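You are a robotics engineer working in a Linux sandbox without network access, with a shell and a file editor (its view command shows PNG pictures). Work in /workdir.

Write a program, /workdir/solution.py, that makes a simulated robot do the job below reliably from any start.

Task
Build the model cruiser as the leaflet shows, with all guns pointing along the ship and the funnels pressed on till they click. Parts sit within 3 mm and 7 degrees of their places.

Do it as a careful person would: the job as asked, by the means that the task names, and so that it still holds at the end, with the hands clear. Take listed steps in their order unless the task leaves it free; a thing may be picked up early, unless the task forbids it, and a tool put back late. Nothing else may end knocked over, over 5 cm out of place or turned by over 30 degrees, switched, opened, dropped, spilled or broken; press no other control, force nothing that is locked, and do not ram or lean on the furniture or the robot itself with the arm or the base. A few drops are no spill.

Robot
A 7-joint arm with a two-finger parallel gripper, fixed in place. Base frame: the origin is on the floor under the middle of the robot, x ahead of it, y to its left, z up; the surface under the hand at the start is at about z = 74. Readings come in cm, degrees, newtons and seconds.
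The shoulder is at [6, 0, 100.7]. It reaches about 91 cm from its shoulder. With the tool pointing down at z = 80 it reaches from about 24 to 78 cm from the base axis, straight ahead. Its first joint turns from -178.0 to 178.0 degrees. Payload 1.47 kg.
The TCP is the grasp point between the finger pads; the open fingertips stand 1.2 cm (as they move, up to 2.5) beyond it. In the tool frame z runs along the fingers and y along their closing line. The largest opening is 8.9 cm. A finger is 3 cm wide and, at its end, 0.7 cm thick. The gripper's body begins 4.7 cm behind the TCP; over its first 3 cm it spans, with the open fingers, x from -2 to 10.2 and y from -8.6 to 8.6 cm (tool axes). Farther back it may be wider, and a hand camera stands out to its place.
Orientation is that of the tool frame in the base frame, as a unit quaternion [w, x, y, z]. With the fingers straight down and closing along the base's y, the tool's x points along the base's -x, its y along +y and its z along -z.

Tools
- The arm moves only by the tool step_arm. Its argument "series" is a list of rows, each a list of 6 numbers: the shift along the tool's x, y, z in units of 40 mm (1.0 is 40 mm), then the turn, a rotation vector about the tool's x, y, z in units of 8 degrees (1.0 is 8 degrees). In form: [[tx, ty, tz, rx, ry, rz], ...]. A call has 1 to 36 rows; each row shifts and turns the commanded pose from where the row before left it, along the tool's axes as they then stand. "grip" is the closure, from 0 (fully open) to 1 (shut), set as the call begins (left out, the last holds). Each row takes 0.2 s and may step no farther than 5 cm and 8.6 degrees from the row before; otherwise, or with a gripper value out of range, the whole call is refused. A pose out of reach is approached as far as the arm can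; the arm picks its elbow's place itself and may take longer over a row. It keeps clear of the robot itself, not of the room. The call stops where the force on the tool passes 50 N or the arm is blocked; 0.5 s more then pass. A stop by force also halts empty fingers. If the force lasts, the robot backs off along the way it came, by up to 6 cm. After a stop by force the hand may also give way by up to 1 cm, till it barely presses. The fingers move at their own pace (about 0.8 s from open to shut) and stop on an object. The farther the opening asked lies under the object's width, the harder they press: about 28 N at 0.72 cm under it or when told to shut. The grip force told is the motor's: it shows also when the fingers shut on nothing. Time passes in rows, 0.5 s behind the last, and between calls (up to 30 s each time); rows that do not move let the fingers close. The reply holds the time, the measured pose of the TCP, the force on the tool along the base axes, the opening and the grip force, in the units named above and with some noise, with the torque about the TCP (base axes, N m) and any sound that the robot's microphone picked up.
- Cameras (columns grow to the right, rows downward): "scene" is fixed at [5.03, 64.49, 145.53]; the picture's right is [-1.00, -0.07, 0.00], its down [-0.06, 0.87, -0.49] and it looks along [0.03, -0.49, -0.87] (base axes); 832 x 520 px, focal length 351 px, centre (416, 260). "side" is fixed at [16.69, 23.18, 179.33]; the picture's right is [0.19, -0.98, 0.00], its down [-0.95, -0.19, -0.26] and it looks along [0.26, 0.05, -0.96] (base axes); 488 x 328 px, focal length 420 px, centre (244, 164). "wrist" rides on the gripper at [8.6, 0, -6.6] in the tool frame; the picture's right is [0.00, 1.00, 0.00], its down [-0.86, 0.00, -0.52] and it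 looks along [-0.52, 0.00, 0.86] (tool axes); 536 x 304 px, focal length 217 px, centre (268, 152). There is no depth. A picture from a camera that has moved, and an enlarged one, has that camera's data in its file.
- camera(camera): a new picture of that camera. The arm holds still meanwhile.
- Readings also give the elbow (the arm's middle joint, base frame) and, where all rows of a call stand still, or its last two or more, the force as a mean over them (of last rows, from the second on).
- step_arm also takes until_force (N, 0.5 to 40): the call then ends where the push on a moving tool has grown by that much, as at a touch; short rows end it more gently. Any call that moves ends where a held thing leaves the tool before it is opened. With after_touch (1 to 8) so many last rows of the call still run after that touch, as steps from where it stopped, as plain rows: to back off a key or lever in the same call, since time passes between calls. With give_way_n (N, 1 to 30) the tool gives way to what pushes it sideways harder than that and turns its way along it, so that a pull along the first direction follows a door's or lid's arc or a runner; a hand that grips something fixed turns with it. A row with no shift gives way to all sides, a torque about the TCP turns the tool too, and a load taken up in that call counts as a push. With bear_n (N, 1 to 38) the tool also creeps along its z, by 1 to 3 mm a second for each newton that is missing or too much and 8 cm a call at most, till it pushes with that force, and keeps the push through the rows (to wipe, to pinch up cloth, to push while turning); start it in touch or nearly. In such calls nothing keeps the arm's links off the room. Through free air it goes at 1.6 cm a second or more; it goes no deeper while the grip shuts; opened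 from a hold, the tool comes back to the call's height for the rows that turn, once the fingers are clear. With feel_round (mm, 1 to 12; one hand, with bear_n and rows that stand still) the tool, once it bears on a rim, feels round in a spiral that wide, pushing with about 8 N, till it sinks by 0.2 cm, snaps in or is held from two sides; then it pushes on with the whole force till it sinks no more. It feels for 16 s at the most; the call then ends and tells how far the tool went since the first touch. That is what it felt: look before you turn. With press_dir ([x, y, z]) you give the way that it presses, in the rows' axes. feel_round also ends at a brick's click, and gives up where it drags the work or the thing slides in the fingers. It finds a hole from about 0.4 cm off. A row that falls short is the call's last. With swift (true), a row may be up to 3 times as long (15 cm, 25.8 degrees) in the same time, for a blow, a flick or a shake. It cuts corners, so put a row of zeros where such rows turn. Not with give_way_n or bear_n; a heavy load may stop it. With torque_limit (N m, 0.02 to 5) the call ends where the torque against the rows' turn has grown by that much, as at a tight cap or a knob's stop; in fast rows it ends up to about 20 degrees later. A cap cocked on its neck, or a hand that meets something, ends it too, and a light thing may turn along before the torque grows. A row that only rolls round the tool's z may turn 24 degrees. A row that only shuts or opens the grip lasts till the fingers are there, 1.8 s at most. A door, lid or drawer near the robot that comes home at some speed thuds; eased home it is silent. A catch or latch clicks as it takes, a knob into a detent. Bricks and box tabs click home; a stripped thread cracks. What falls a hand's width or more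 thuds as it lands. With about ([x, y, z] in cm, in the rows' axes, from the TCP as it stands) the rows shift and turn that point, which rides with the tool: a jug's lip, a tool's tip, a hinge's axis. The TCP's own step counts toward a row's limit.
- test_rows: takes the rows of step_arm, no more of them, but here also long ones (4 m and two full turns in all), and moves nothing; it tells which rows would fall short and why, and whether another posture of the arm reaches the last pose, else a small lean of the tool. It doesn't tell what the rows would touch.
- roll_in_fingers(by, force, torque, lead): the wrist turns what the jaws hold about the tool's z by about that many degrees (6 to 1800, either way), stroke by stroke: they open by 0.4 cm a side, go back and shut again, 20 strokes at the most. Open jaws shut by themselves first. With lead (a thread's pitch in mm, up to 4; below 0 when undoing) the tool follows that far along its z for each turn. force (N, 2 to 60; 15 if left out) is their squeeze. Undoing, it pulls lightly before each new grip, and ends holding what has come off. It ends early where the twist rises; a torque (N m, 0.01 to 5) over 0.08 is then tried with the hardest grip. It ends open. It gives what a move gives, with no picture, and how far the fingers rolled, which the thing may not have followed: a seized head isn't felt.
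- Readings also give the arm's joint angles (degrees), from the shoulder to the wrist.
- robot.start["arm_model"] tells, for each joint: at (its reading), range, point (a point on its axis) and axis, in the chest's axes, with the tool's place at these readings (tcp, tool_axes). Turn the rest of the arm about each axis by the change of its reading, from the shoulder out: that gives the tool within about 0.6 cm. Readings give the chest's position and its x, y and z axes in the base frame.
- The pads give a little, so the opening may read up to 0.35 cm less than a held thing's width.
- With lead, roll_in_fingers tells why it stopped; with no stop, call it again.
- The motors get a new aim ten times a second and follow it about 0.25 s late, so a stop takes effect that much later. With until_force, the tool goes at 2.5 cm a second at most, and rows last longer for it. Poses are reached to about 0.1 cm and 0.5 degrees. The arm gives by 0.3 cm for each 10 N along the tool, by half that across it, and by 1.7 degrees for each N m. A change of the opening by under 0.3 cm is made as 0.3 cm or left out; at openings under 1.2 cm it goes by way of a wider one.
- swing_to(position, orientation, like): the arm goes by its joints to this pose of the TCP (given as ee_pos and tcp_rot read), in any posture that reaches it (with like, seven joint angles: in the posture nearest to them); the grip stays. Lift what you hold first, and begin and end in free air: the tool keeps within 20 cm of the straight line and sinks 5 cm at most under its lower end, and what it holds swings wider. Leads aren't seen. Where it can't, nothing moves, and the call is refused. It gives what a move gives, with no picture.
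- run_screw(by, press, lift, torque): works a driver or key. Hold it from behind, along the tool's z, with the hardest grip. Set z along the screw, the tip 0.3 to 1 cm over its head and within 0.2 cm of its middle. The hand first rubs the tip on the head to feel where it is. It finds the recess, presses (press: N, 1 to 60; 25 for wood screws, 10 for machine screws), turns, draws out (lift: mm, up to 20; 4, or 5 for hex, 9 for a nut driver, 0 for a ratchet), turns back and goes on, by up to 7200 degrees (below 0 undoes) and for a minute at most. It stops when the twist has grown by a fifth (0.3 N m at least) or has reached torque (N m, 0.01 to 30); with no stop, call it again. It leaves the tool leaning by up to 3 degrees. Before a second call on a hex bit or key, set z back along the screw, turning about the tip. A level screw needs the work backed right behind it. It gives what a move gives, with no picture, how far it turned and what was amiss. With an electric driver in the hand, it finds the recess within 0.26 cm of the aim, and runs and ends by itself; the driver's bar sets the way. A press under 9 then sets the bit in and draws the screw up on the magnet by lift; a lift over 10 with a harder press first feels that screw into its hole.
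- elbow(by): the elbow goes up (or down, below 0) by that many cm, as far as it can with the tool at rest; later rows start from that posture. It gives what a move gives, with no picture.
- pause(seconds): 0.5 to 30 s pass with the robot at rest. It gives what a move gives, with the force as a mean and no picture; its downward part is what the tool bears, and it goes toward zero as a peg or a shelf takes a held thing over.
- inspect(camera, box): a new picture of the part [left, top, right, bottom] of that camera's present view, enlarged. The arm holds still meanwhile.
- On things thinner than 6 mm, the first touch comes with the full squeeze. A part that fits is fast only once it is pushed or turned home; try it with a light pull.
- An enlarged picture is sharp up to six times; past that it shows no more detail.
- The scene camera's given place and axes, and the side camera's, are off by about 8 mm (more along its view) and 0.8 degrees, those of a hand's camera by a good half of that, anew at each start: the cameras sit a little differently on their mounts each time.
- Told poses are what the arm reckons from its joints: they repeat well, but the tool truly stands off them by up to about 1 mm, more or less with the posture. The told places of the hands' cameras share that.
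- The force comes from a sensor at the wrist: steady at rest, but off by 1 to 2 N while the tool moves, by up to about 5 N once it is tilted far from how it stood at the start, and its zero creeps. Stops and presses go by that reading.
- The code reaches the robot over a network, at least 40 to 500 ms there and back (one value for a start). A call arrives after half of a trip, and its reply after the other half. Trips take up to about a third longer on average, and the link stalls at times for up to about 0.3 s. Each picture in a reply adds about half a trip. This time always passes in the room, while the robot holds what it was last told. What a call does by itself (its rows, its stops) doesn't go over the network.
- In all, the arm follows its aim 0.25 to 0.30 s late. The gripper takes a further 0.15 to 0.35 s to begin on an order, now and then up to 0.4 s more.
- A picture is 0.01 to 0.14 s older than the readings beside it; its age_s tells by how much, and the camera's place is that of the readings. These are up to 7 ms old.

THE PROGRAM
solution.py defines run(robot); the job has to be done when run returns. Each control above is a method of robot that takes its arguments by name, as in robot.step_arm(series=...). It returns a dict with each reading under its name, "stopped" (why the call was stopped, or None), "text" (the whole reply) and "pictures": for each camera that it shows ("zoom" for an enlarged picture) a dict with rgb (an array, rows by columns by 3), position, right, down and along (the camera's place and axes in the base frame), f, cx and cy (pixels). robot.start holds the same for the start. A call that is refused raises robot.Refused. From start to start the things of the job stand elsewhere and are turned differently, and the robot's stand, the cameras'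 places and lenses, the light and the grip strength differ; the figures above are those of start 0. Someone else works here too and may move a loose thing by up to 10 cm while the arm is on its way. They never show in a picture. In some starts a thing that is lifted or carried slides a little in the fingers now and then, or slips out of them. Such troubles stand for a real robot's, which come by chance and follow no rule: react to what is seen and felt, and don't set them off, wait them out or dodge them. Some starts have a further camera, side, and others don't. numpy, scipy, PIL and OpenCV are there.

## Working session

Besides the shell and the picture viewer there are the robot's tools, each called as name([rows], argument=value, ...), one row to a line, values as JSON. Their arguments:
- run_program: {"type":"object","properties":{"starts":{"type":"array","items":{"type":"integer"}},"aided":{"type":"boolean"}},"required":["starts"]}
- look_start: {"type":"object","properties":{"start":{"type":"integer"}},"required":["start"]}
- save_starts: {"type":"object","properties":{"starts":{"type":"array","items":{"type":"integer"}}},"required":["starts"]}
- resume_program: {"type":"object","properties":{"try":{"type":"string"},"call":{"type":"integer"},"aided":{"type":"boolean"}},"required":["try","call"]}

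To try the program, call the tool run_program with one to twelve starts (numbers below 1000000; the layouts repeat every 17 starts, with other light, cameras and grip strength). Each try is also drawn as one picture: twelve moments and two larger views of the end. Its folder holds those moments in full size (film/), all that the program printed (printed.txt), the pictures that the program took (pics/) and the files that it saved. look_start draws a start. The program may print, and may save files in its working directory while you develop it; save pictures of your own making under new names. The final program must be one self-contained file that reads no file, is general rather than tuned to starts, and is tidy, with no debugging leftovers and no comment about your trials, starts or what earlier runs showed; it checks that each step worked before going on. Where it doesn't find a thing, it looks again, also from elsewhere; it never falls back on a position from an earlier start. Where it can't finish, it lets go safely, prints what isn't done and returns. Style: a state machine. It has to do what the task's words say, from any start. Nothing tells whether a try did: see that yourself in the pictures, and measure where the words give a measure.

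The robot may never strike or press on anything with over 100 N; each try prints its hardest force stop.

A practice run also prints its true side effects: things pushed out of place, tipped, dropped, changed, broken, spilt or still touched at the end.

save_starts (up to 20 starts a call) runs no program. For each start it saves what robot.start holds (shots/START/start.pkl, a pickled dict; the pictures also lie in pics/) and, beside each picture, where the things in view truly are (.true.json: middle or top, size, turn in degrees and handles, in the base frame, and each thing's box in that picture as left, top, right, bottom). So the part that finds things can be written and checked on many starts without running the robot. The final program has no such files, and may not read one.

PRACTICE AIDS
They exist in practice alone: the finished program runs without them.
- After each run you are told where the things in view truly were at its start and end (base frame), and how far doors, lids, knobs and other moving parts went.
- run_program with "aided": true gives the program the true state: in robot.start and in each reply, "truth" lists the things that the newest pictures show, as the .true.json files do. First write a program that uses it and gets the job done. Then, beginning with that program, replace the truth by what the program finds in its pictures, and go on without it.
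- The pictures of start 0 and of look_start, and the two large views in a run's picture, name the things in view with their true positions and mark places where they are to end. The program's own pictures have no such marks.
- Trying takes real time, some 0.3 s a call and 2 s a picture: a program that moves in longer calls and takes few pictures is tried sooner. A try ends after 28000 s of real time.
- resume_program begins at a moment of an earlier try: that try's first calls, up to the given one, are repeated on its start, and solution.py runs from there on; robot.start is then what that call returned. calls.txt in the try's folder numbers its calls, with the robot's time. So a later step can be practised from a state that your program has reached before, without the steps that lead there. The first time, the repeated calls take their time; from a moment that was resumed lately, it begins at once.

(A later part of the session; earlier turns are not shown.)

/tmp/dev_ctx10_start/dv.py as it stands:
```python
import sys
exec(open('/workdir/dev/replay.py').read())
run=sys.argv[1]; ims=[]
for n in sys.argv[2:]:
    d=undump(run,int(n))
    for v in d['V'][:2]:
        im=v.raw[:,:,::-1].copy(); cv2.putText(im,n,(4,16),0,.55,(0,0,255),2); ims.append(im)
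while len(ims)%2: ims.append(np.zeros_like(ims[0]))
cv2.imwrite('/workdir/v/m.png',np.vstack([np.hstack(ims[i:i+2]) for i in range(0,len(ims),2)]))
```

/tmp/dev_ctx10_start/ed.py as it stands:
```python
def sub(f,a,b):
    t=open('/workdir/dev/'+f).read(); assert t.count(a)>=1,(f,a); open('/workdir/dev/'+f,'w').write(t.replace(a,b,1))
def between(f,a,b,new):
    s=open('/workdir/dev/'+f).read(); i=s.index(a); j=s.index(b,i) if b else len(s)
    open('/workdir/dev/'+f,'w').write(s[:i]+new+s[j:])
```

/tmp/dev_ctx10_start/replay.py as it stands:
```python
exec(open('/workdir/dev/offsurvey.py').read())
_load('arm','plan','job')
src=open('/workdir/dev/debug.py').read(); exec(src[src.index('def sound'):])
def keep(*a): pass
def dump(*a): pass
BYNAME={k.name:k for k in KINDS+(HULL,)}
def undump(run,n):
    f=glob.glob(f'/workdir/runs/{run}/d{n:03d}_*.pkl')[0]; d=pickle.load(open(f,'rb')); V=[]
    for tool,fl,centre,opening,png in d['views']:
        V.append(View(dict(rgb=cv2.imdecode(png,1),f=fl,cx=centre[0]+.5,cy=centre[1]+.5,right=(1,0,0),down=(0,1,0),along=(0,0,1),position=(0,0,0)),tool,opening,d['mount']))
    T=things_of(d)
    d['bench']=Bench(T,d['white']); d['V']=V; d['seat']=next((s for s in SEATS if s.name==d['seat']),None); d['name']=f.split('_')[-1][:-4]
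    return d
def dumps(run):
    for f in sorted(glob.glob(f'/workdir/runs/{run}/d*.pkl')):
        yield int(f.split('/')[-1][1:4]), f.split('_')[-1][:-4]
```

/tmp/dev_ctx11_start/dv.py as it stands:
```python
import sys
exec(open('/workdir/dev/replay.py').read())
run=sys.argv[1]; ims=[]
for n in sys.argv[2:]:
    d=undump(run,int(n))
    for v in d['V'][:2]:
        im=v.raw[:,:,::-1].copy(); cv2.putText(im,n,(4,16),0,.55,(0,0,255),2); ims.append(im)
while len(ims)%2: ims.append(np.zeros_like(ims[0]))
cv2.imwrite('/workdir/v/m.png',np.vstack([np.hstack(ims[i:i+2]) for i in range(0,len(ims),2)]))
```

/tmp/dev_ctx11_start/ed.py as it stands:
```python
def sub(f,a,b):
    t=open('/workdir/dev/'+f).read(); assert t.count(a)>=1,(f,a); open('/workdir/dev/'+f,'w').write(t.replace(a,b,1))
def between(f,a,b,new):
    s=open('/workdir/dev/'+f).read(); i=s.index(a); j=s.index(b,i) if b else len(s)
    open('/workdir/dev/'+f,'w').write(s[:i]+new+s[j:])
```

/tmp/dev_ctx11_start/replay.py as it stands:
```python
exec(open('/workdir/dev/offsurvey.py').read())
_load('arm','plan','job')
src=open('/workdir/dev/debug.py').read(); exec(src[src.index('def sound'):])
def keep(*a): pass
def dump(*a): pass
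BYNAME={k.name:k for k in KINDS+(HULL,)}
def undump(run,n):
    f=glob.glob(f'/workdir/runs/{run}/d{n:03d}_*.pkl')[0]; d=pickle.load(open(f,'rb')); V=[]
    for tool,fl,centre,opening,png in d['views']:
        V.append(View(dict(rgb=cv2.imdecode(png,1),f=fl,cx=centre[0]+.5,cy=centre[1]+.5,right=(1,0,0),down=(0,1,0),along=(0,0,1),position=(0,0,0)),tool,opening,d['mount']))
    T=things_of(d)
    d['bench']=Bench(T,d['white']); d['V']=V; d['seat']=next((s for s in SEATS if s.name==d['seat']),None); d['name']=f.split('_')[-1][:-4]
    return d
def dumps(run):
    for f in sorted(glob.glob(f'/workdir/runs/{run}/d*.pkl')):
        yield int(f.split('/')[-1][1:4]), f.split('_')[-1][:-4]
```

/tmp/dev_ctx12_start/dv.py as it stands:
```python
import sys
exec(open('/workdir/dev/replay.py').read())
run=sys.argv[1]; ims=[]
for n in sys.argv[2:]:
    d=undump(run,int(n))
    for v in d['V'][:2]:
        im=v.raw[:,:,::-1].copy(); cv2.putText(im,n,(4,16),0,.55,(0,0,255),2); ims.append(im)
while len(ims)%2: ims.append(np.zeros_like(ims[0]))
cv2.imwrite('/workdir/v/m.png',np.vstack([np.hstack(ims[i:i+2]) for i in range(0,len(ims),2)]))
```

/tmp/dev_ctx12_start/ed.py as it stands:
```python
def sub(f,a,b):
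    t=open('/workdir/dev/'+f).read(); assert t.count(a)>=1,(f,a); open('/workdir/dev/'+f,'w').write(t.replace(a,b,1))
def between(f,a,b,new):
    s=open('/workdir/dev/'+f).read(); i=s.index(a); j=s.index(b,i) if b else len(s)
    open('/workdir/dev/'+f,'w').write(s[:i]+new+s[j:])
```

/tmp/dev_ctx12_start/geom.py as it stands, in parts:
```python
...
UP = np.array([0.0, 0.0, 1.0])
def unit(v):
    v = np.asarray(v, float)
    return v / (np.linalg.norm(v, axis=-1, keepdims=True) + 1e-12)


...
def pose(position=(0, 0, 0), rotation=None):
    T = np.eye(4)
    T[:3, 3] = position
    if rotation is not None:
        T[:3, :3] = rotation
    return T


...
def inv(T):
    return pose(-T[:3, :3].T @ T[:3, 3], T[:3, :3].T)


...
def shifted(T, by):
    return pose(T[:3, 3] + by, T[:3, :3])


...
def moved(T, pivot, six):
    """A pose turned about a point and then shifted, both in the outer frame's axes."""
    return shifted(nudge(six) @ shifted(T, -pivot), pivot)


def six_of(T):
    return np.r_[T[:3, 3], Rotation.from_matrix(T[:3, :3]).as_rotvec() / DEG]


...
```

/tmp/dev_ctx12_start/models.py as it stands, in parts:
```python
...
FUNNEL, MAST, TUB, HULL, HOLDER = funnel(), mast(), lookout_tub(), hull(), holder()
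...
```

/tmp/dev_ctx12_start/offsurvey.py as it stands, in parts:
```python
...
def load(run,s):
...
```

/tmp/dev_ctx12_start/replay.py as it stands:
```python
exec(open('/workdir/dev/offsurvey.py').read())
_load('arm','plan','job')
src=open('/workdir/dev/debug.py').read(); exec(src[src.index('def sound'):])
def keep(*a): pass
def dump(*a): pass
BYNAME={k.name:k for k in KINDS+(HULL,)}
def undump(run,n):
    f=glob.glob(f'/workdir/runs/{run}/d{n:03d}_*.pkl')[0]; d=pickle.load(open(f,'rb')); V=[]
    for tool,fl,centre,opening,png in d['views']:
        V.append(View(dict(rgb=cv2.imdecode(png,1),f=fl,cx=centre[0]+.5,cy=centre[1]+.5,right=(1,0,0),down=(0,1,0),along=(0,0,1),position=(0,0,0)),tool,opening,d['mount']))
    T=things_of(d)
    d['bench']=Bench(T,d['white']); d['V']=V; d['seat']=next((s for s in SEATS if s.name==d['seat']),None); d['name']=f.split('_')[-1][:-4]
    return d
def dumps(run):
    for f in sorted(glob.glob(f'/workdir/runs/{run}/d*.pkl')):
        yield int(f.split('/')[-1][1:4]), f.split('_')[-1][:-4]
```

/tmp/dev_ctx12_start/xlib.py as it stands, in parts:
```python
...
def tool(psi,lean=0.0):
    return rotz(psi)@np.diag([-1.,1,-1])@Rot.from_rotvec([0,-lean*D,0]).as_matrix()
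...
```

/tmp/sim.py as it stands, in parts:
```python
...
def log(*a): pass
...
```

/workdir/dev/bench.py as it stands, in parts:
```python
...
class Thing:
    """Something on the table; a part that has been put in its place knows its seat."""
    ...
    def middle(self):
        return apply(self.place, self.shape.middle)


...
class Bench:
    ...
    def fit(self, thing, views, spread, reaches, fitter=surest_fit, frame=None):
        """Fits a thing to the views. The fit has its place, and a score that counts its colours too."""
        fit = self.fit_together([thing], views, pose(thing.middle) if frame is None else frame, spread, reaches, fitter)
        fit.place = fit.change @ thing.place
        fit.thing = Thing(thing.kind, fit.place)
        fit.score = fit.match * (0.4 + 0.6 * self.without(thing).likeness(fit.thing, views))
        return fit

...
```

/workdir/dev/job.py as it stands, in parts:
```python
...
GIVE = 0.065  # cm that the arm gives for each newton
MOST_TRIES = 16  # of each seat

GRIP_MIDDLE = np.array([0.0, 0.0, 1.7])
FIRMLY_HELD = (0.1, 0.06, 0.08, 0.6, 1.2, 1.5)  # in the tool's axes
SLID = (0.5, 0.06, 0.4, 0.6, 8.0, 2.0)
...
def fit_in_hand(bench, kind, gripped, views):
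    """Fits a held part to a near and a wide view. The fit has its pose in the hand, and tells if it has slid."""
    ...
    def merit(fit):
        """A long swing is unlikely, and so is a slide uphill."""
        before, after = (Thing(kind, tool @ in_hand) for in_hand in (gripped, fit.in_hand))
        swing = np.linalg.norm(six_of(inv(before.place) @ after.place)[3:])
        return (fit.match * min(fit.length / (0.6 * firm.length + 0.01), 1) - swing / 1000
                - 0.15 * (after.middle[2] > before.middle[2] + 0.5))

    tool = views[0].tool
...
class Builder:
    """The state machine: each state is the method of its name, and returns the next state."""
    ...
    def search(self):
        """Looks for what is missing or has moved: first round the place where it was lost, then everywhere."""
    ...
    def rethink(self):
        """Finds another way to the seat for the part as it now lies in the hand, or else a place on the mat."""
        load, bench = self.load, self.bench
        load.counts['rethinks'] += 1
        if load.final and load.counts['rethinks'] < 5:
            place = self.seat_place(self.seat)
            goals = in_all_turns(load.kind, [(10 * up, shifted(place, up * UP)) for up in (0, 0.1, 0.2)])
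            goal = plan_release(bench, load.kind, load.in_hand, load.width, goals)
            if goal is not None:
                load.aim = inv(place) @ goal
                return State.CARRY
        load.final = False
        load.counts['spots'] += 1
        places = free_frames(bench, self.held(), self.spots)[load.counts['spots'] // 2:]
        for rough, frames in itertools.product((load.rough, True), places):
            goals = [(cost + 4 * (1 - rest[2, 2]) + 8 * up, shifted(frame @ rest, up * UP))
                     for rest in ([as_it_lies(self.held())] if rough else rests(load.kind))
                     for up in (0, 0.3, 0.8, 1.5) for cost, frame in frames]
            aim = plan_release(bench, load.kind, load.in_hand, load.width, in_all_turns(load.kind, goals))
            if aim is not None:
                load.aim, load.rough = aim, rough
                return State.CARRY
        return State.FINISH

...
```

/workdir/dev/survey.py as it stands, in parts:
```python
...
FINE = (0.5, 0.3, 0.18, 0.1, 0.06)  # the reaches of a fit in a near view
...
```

```bash
cd /workdir; cat > /tmp/t1.py <<'E'
exec(open('/workdir/dev/replay.py').read())
np.set_printoptions(precision=2,suppress=True,linewidth=200)
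d=undump('043_start138',67); L=d['load']; b=d['bench']; V=d['V']; tool=V[0].tool
g=L['gripped']
print(g, L['width'])
def ff(in_hand,spread,fitter=Fit,reaches=FINE):
    f=b.fit(Thing(TUB,tool@in_hand),V,spread,reaches,fitter,tool@pose(GRIP_MIDDLE)); f.in_hand=inv(tool)@f.place; return f
f=ff(g,FIRMLY_HELD,surest_fit); print('firm',f.match,f.length,f.values)
for x in (-.8,0,.8):
  for z in (0,.8):
    f=ff(moved(g,GRIP_MIDDLE,(x,0,z,0,0,0)),SLID); print(x,z,round(f.match,3),round(f.length,1),six_of(shifted(f.in_hand,-GRIP_MIDDLE)@inv(shifted(g,-GRIP_MIDDLE))))
for s in (-15,15):
    f=ff(moved(g,GRIP_MIDDLE,(0,0,0,0,s,0)),SLID); print(s,round(f.match,3),round(f.length,1),six_of(shifted(f.in_hand,-GRIP_MIDDLE)@inv(shifted(g,-GRIP_MIDDLE))))
print('down in tool', -UP@tool[:3,:3])
E
python3 /tmp/t1.py; python3 dev/dv.py 043_start138 67 68
```

```text
[[-0.79  0.   -0.61 -0.77]
 [ 0.    1.    0.    0.  ]
 [ 0.61  0.   -0.79  2.71]
 [ 0.    0.    0.    1.  ]] 2.03
firm 0.6459545164242695 18.333759845005062 [ 0.05  0.03  0.04 -0.22 -0.17  0.44 -0.  ]
-0.8 0 0.525 12.9 [-0.71  0.01  0.5  -0.06  5.49  0.14]
-0.8 0.8 0.635 18.4 [-0.19  0.01  0.27 -0.15 -0.42  0.37]
0 0 0.683 18.1 [ 0.59  0.01 -0.55 -0.09  2.98  0.47]
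0 0.8 0.425 18.3 [ -0.1    0.     0.71  -0.06 -11.73   0.32]
0.8 0 0.492 18.4 [ 0.36 -0.05  0.08  0.06 -6.9   0.31]
0.8 0.8 0.574 20.6 [ 0.86  0.06  0.96 -0.2   1.39 -0.04]
-15 0.543 18.4 [ 0.71  0.04 -0.64 -0.21 -3.15  0.75]
15 0.797 13.6 [ 0.47  0.13 -0.46 -0.25  8.08 -0.77]
down in tool [0.61 0.   0.8 ]
```

View /workdir/v/m.png

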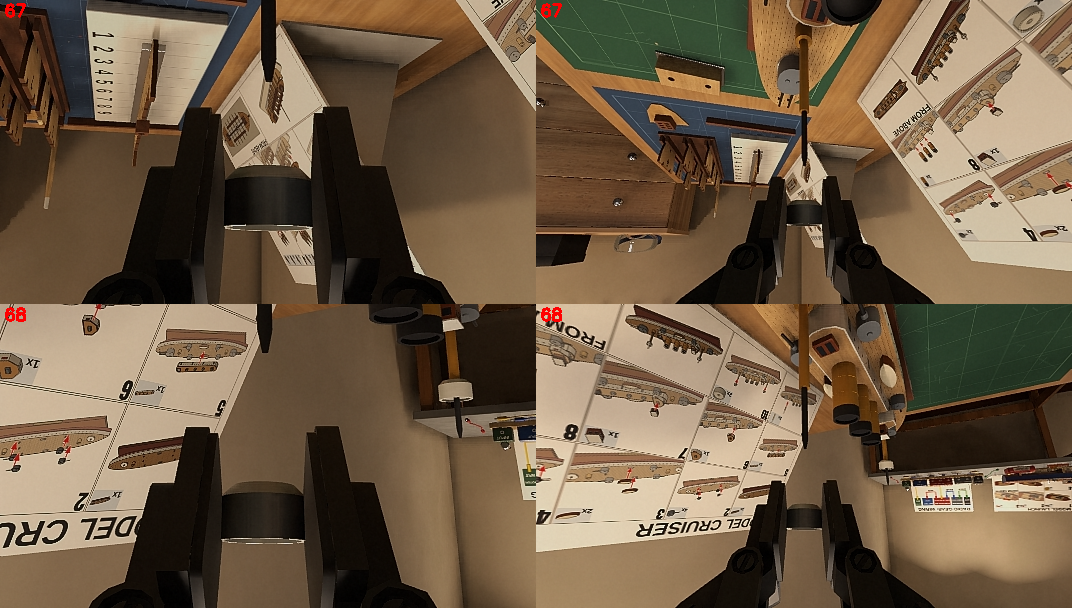

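```bash
cd /workdir; cp -r dev /tmp/dev_ctx13_start; python3 - <<'E'
exec(open('dev/ed.py').read())
sub('job.py','''        """A long swing is unlikely, and so is a slide uphill."""
        before, after = (Thing(kind, tool @ in_hand) for in_hand in (gripped, fit.in_hand))
        swing = np.linalg.norm(six_of(inv(before.place) @ after.place)[3:])
        return (fit.match * min(fit.length / (0.6 * firm.length + 0.01), 1) - swing / 1000
                - 0.15 * (after.middle[2] > before.middle[2] + 0.5))
''','''        """A long swing is unlikely, and so is a slide uphill, or on the level along the line of sight."""
        before, after = (Thing(kind, tool @ in_hand) for in_hand in (gripped, fit.in_hand))
        swing = np.linalg.norm(six_of(inv(before.place) @ after.place)[3:])
        slide, sight = after.middle - before.middle, unit(before.middle - views[0].camera[:3, 3])
        unseen = min(abs(slide @ sight), np.linalg.norm(slide[:2]))
        return (fit.match * min(fit.length / (0.6 * firm.length + 0.01), 1) - swing / 1000
                - max(0.15 * (slide[2] > 0.5), min(0.25 * unseen, 0.15)))
''')
sub('job.py','''        for rough, frames in itertools.product((load.rough, True), places):
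''','''        ways = (load.rough, DROPS), (True, DROPS), (True, DROPS[-1:]), (True, (3.0,))
        for (rough, drops), frames in itertools.product(ways, places):
''')
sub('job.py','''                     for up in (0, 0.3, 0.8, 1.5) for cost, frame in frames]''','''                     for up in drops for cost, frame in frames]''')
sub('job.py','''MOST_TRIES = 16  # of each seat
''','''MOST_TRIES = 16  # of each seat
DROPS = (0, 0.3, 0.8, 1.5)  # heights from which a part may be let go on the mat
''')
E
cat /tmp/sim.py | head -40; cat > /tmp/t2.py <<'E'
exec(open('/workdir/dev/replay.py').read())
import re,sys
np.set_printoptions(precision=2,suppress=True,linewidth=200)
for lg in sorted(glob.glob('/workdir/runs/04[023]_*/log.txt')+glob.glob('/workdir/runs/03[89]_*/log.txt')):
    run=lg.split('/')[-2]; n=None
    for line in open(lg):
        m=re.search(r'dump (\d+)',line)
        if m: n=int(m[1])
        if 'SLID' in line:
            try: d=undump(run,n)
            except Exception as e: print(run,n,'no dump',e); continue
            L=d['load']; k=BYNAME[L['kind']]
            f=fit_in_hand(d['bench'],k,L['gripped'],d['V'])
            print(run,n,line[8:].strip(),'->',f.slid,round(f.match,2),six_of(shifted(f.in_hand,-GRIP_MIDDLE)@inv(shifted(L['gripped'],-GRIP_MIDDLE))),flush=True)
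E
time python3 /tmp/t2.py
```

```text
exec(open('/workdir/dev/replay.py').read())
import sys, time, os
def log(*a): pass
def layouts():
    out={}
    for run in sorted(glob.glob('/workdir/runs/0[23]*_start*'))[::-1]:
        n=int(run.split('start')[1])%17
        if n in out or run.split('/')[-1][:3] in ('028','031','029','034','026') or run.endswith('start85') or run.endswith('start69'): continue
        fs=sorted(glob.glob(run+'/c0*.pkl'))
        if len(fs)>=19 and 'The cruiser is built' in open(run+'/printed.txt').read(): out[n]=fs
    return out
def builder(f):
    d=pickle.load(open(f,'rb'))
    B=Builder.__new__(Builder); B.bench=Bench(things_of(d),d['white']); B.spots=d['spots']; B.tries=collections.Counter(); B.clicked=set(d['clicked']); B.given_up=set()
    B.seat=next((s for s in SEATS if not B.is_done(s)),None)
    return B
def case(seed,L):
    rng=np.random.default_rng(seed)
    while True:
        n=rng.choice(sorted(L)); f=rng.choice(L[n]); B=builder(f)
        if not B.seat: continue
        parts=B.loose(B.seat.kind)
        if not parts: continue
        t=parts[rng.integers(len(parts))]
        group=[t] if t.kind is not MAST else B.loose(MAST,HOLDER)
        if t.kind is MAST: t=B.loose(HOLDER)[0]
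        for _ in range(30):
            a=rng.uniform(0,360); d=rng.uniform(5,10); yaw=rng.uniform(-90,90) if t.kind is FUNNEL else rng.uniform(-15,15)
            ch=moved(np.eye(4),t.middle,(d*math.cos(a*DEG),d*math.sin(a*DEG),0,0,0,yaw))
            scene=B.bench.without(*group)
            p=apply(inv(B.bench.hull.place)@ch,t.middle)
            if scene.gap(t.shape,ch@t.place,1.0)>=1.0 and -34<p[0] and -33<p[1]<13: break
        else: continue
        for g in group: g.place=ch@g.place
        return n,f,B,t,p
def solve(B,t):
    """plan till all parts of the kind are in their seats"""
    story=[]; kind=B.seat.kind
    for o in B.loose(*KINDS): o.may_wait=o is not t
    for it in range(12):
038_start105 34 LID bridge [-0.01  0.02  0.23  0.06  0.07 -0.09] -> True 0.81 [-0.01  0.02  0.23  0.06  0.07 -0.09]
038_start110 33 LID deckhouse [ 0.01 -0.01  0.01 -0.01 -3.1  -0.47] -> True 0.84 [ 0.01 -0.01  0.01 -0.01 -3.1  -0.47]
038_start114 23 LID twin turret [-0.06  0.05  0.02 -0.03 -1.23  5.04] -> True 0.77 [-0.06  0.05  0.01  0.   -1.21  5.05]
038_start119 50 LID funnel [ 0.05  0.01  0.27 -0.03  2.6  -0.23] -> True 0.84 [ 0.05  0.01  0.27 -0.03  2.6  -0.23]
038_start120 51 LID funnel [ 0.01 -0.    0.43 -0.06  0.4  -0.11] -> True 0.72 [ 0.01 -0.    0.43 -0.06  0.4  -0.11]
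040_start107 11 LID deckhouse [ 0.01  0.05  0.22  0.06 -0.1  -0.01] -> True 0.84 [ 0.01  0.05  0.22  0.06 -0.1  -0.01]
042_start124 65 LID funnel [-0.41 -0.04  0.44  0.   -3.57 -0.22] -> True 0.67 [-0.41 -0.04  0.44  0.   -3.57 -0.22]
042_start125 53 LID funnel [ 0.05 -0.01 -0.2  -0.02 -2.7   0.05] -> False 0.75 [-0.    0.01  0.02  0.02  0.32 -0.29]
042_start127 22 LID twin turret [-0.32  0.09 -0.19 -0.5   0.12  2.46] -> False 0.51 [-0.25  0.07 -0.33 -0.32 -0.81  1.88]
042_start127 23 LID twin turret [-0.03 -0.16  0.05 -3.47 -0.42 13.77] -> True 0.83 [-0.03 -0.16  0.05 -3.47 -0.42 13.77]
042_start131 23 LID twin turret [ 0.26  0.11  0.01  0.01 -1.43 10.  ] -> True 0.8 [ 0.26  0.11  0.01  0.01 -1.43 10.  ]
042_start131 49 LID funnel [ 0.07  0.    0.3  -0.04  2.98  0.02] -> False 0.67 [ 0.09  0.03 -0.05 -0.02  2.7  -0.12]
043_start124 48 LID funnel [-0.15 -0.03  0.32  0.08 -1.47 -0.07] -> False 0.61 [-0.04 -0.02  0.02  0.05  0.24 -0.12]
043_start134 23 LID twin turret [ 0.05  0.08 -0.02  2.4  -0.63  6.34] -> False 0.74 [ 0.04  0.08 -0.01  2.27 -0.64  6.31]
043_start138 67 LID lookout tub [ 0.47  0.13 -0.46 -0.25  8.08 -0.77] -> False 0.65 [ 0.05  0.03  0.04 -0.22 -0.17  0.44]
043_start139 20 LID twin turret [ 0.05 -0.01  0.67 -0.08  2.1   0.06] -> True 0.77 [ 0.06 -0.    0.66 -0.1   2.12  0.06]
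043_start142 17 LID lifeboat [ -0.03  -0.08  -0.02   1.32   1.93 -12.02] -> True 0.87 [ -0.03  -0.08  -0.02   1.32   1.93 -12.02]
043_start142 38 LID deckhouse [-0.02 -0.04  0.37  0.05  0.07  0.03] -> True 0.88 [-0.02 -0.04  0.37  0.05  0.07  0.03]
real	0m25.602s
user	0m25.660s
sys	0m0.072s
```

```bash
cd /workdir; python3 - <<'E'
exec(open('dev/ed.py').read())
sub('job.py','''- max(0.15 * (slide[2] > 0.5), min(0.25 * unseen, 0.15)))''','''- 0.15 * max(slide[2] > 0.5, np.clip(unseen / 0.3 - 1, 0, 1)))''')
E
python3 /tmp/t2.py | cut -c1-170 & cat > /tmp/t3.py <<'E'
exec(open('/workdir/dev/replay.py').read())
import types
np.set_printoptions(precision=2,suppress=True,linewidth=200)
d=undump('043_start138',77); L=d['load']
B=Builder.__new__(Builder); B.bench=d['bench']; B.spots=d['spots']; B.seat=d['seat']
B.arm=types.SimpleNamespace(pose=d['pose'])
B.load=types.SimpleNamespace(**dict(L,kind=TUB,final=False))
t=time.time(); print(B.rethink(), time.time()-t, B.load.rough); print(B.load.aim)
E
python3 /tmp/t3.py; wait
```

```text
038_start105 34 LID bridge [-0.01  0.02  0.23  0.06  0.07 -0.09] -> True 0.81 [-0.01  0.02  0.23  0.06  0.07 -0.09]
038_start110 33 LID deckhouse [ 0.01 -0.01  0.01 -0.01 -3.1  -0.47] -> True 0.84 [ 0.01 -0.01  0.01 -0.01 -3.1  -0.47]
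038_start114 23 LID twin turret [-0.06  0.05  0.02 -0.03 -1.23  5.04] -> True 0.77 [-0.06  0.05  0.02 -0.03 -1.23  5.04]
038_start119 50 LID funnel [ 0.05  0.01  0.27 -0.03  2.6  -0.23] -> True 0.84 [ 0.05  0.01  0.27 -0.03  2.6  -0.23]
038_start120 51 LID funnel [ 0.01 -0.    0.43 -0.06  0.4  -0.11] -> True 0.72 [ 0.01 -0.    0.43 -0.06  0.4  -0.11]
040_start107 11 LID deckhouse [ 0.01  0.05  0.22  0.06 -0.1  -0.01] -> True 0.84 [ 0.01  0.05  0.22  0.06 -0.1  -0.01]
042_start124 65 LID funnel [-0.41 -0.04  0.44  0.   -3.57 -0.22] -> True 0.67 [-0.41 -0.04  0.44  0.   -3.57 -0.22]
042_start125 53 LID funnel [ 0.05 -0.01 -0.2  -0.02 -2.7   0.05] -> True 0.83 [ 0.05 -0.01 -0.2  -0.02 -2.7   0.05]
042_start127 22 LID twin turret [-0.32  0.09 -0.19 -0.5   0.12  2.46] -> True 0.52 [-0.32  0.09 -0.19 -0.5   0.12  2.46]
042_start127 23 LID twin turret [-0.03 -0.16  0.05 -3.47 -0.42 13.77] -> True 0.83 [-0.03 -0.16  0.05 -3.47 -0.42 13.77]
042_start131 23 LID twin turret [ 0.26  0.11  0.01  0.01 -1.43 10.  ] -> True 0.8 [ 0.26  0.11  0.01  0.01 -1.43 10.  ]
042_start131 49 LID funnel [ 0.07  0.    0.3  -0.04  2.98  0.02] -> True 0.75 [ 0.07  0.    0.3  -0.04  2.98  0.02]
043_start124 48 LID funnel [-0.15 -0.03  0.32  0.08 -1.47 -0.07] -> True 0.7 [-0.15 -0.03  0.32  0.08 -1.47 -0.07]
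043_start134 23 LID twin turret [ 0.05  0.08 -0.02  2.4  -0.63  6.34] -> True 0.74 [ 0.05  0.08 -0.02  2.4  -0.63  6.34]
043_start138 67 LID lookout tub [ 0.47  0.13 -0.46 -0.25  8.08 -0.77] -> False 0.65 [ 0.05  0.03  0.04 -0.22 -0.17  0.44]
043_start139 20 LID twin turret [ 0.05 -0.01  0.67 -0.08  2.1   0.06] -> True 0.77 [ 0.05 -0.01  0.67 -0.08  2.1   0.06]
043_start142 17 LID lifeboat [ -0.03  -0.08  -0.02   1.32   1.93 -12.02] -> True 0.87 [ -0.03  -0.08  -0.02   1.32   1.93 -12.02]
043_start142 38 LID deckhouse [-0.02 -0.04  0.37  0.05  0.07  0.03] -> True 0.88 [-0.02 -0.04  0.37  0.05  0.07  0.03]Traceback (most recent call last):
  File "/tmp/t3.py", line 8, in <module>
    t=time.time(); print(B.rethink(), time.time()-t, B.load.rough); print(B.load.aim)
                         ~~~~~~~~~^^
  File "job", line 610, in rethink
KeyError: slice(-1, None, None)
```

```bash
cd /workdir; grep -n "DROPS" dev/*.py | cut -c1-140; sed -i 's/\bDROPS\b/LET_FALL/g' dev/job.py; python3 /tmp/t3.py
```

```text
dev/debug.py:57:DROPS = {}  #DEV
dev/debug.py:61:        if b.seat.name in DROPS or not b.load.final or b.seat.kind is not DECKHOUSE: return route  #DEV
dev/debug.py:65:        DROPS[b.seat.name] = 1  #DEV
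dev/debug.py:70:    rng = DROPS.setdefault('rng', np.random.default_rng(int(1000 * abs(b.bench.hull.place[0, 3])) % 9973))  #DEV
dev/debug.py:71:    if b.seat.name in DROPS or len(route) < 8 or not b.load.final: return route  #DEV
dev/debug.py:72:    DROPS[b.seat.name] = 1  #DEV
dev/job.py:12:DROPS = (0, 0.3, 0.8, 1.5)  # heights from which a part may be let go on the mat
dev/job.py:610:        ways = (load.rough, DROPS), (True, DROPS), (True, DROPS[-1:]), (True, (3.0,))
State.CARRY 2.5907182693481445 True
[[ 0.01  1.    0.   48.47]
 [-1.    0.01 -0.01 25.98]
 [-0.01 -0.    1.   77.  ]
 [ 0.    0.    0.    1.  ]]
```

```bash
cd /workdir; python3 - <<'E'
exec(open('dev/ed.py').read())
sub('job.py','''        ways = (load.rough, LET_FALL), (True, LET_FALL), (True, LET_FALL[-1:]), (True, (3.0,))
''','''        ways = [(load.rough, LET_FALL[:4]), (True, LET_FALL[:4])] + [(True, [up]) for up in LET_FALL[3:]]
''')
sub('job.py','''LET_FALL = (0, 0.3, 0.8, 1.5)  # heights from which a part may be let go on the mat''','''LET_FALL = (0, 0.3, 0.8, 1.5, 3.0, 5.0)  # heights at which a part may be let go over the mat; the last ones in need''')
E
python3 /tmp/t3.py; dev/b final; awk 'length>120' solution.py; python3 -c "import solution"; grep -c DEV solution.py; wc -l solution.py; python3 -m pyflakes solution.py 2>&1 | head; grep -n "log(\|dump(\|keep(\|open(\|pickle\|TROUBLE\|RESUME" solution.py | head; cp solution.py /tmp/final_v3.py
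```

```text
State.CARRY 2.6132357120513916 True
[[ 0.01  1.    0.   48.47]
 [-1.    0.01 -0.01 25.98]
 [-0.01 -0.    1.   77.  ]
 [ 0.    0.    0.    1.  ]]
2365 ../solution.py
0
2365 solution.py
python3.13: No module named pyflakes
1046:                (red, green, blue), wall = np.log(colour / self.white), min(1.2 * (1 - upward), 1)
```

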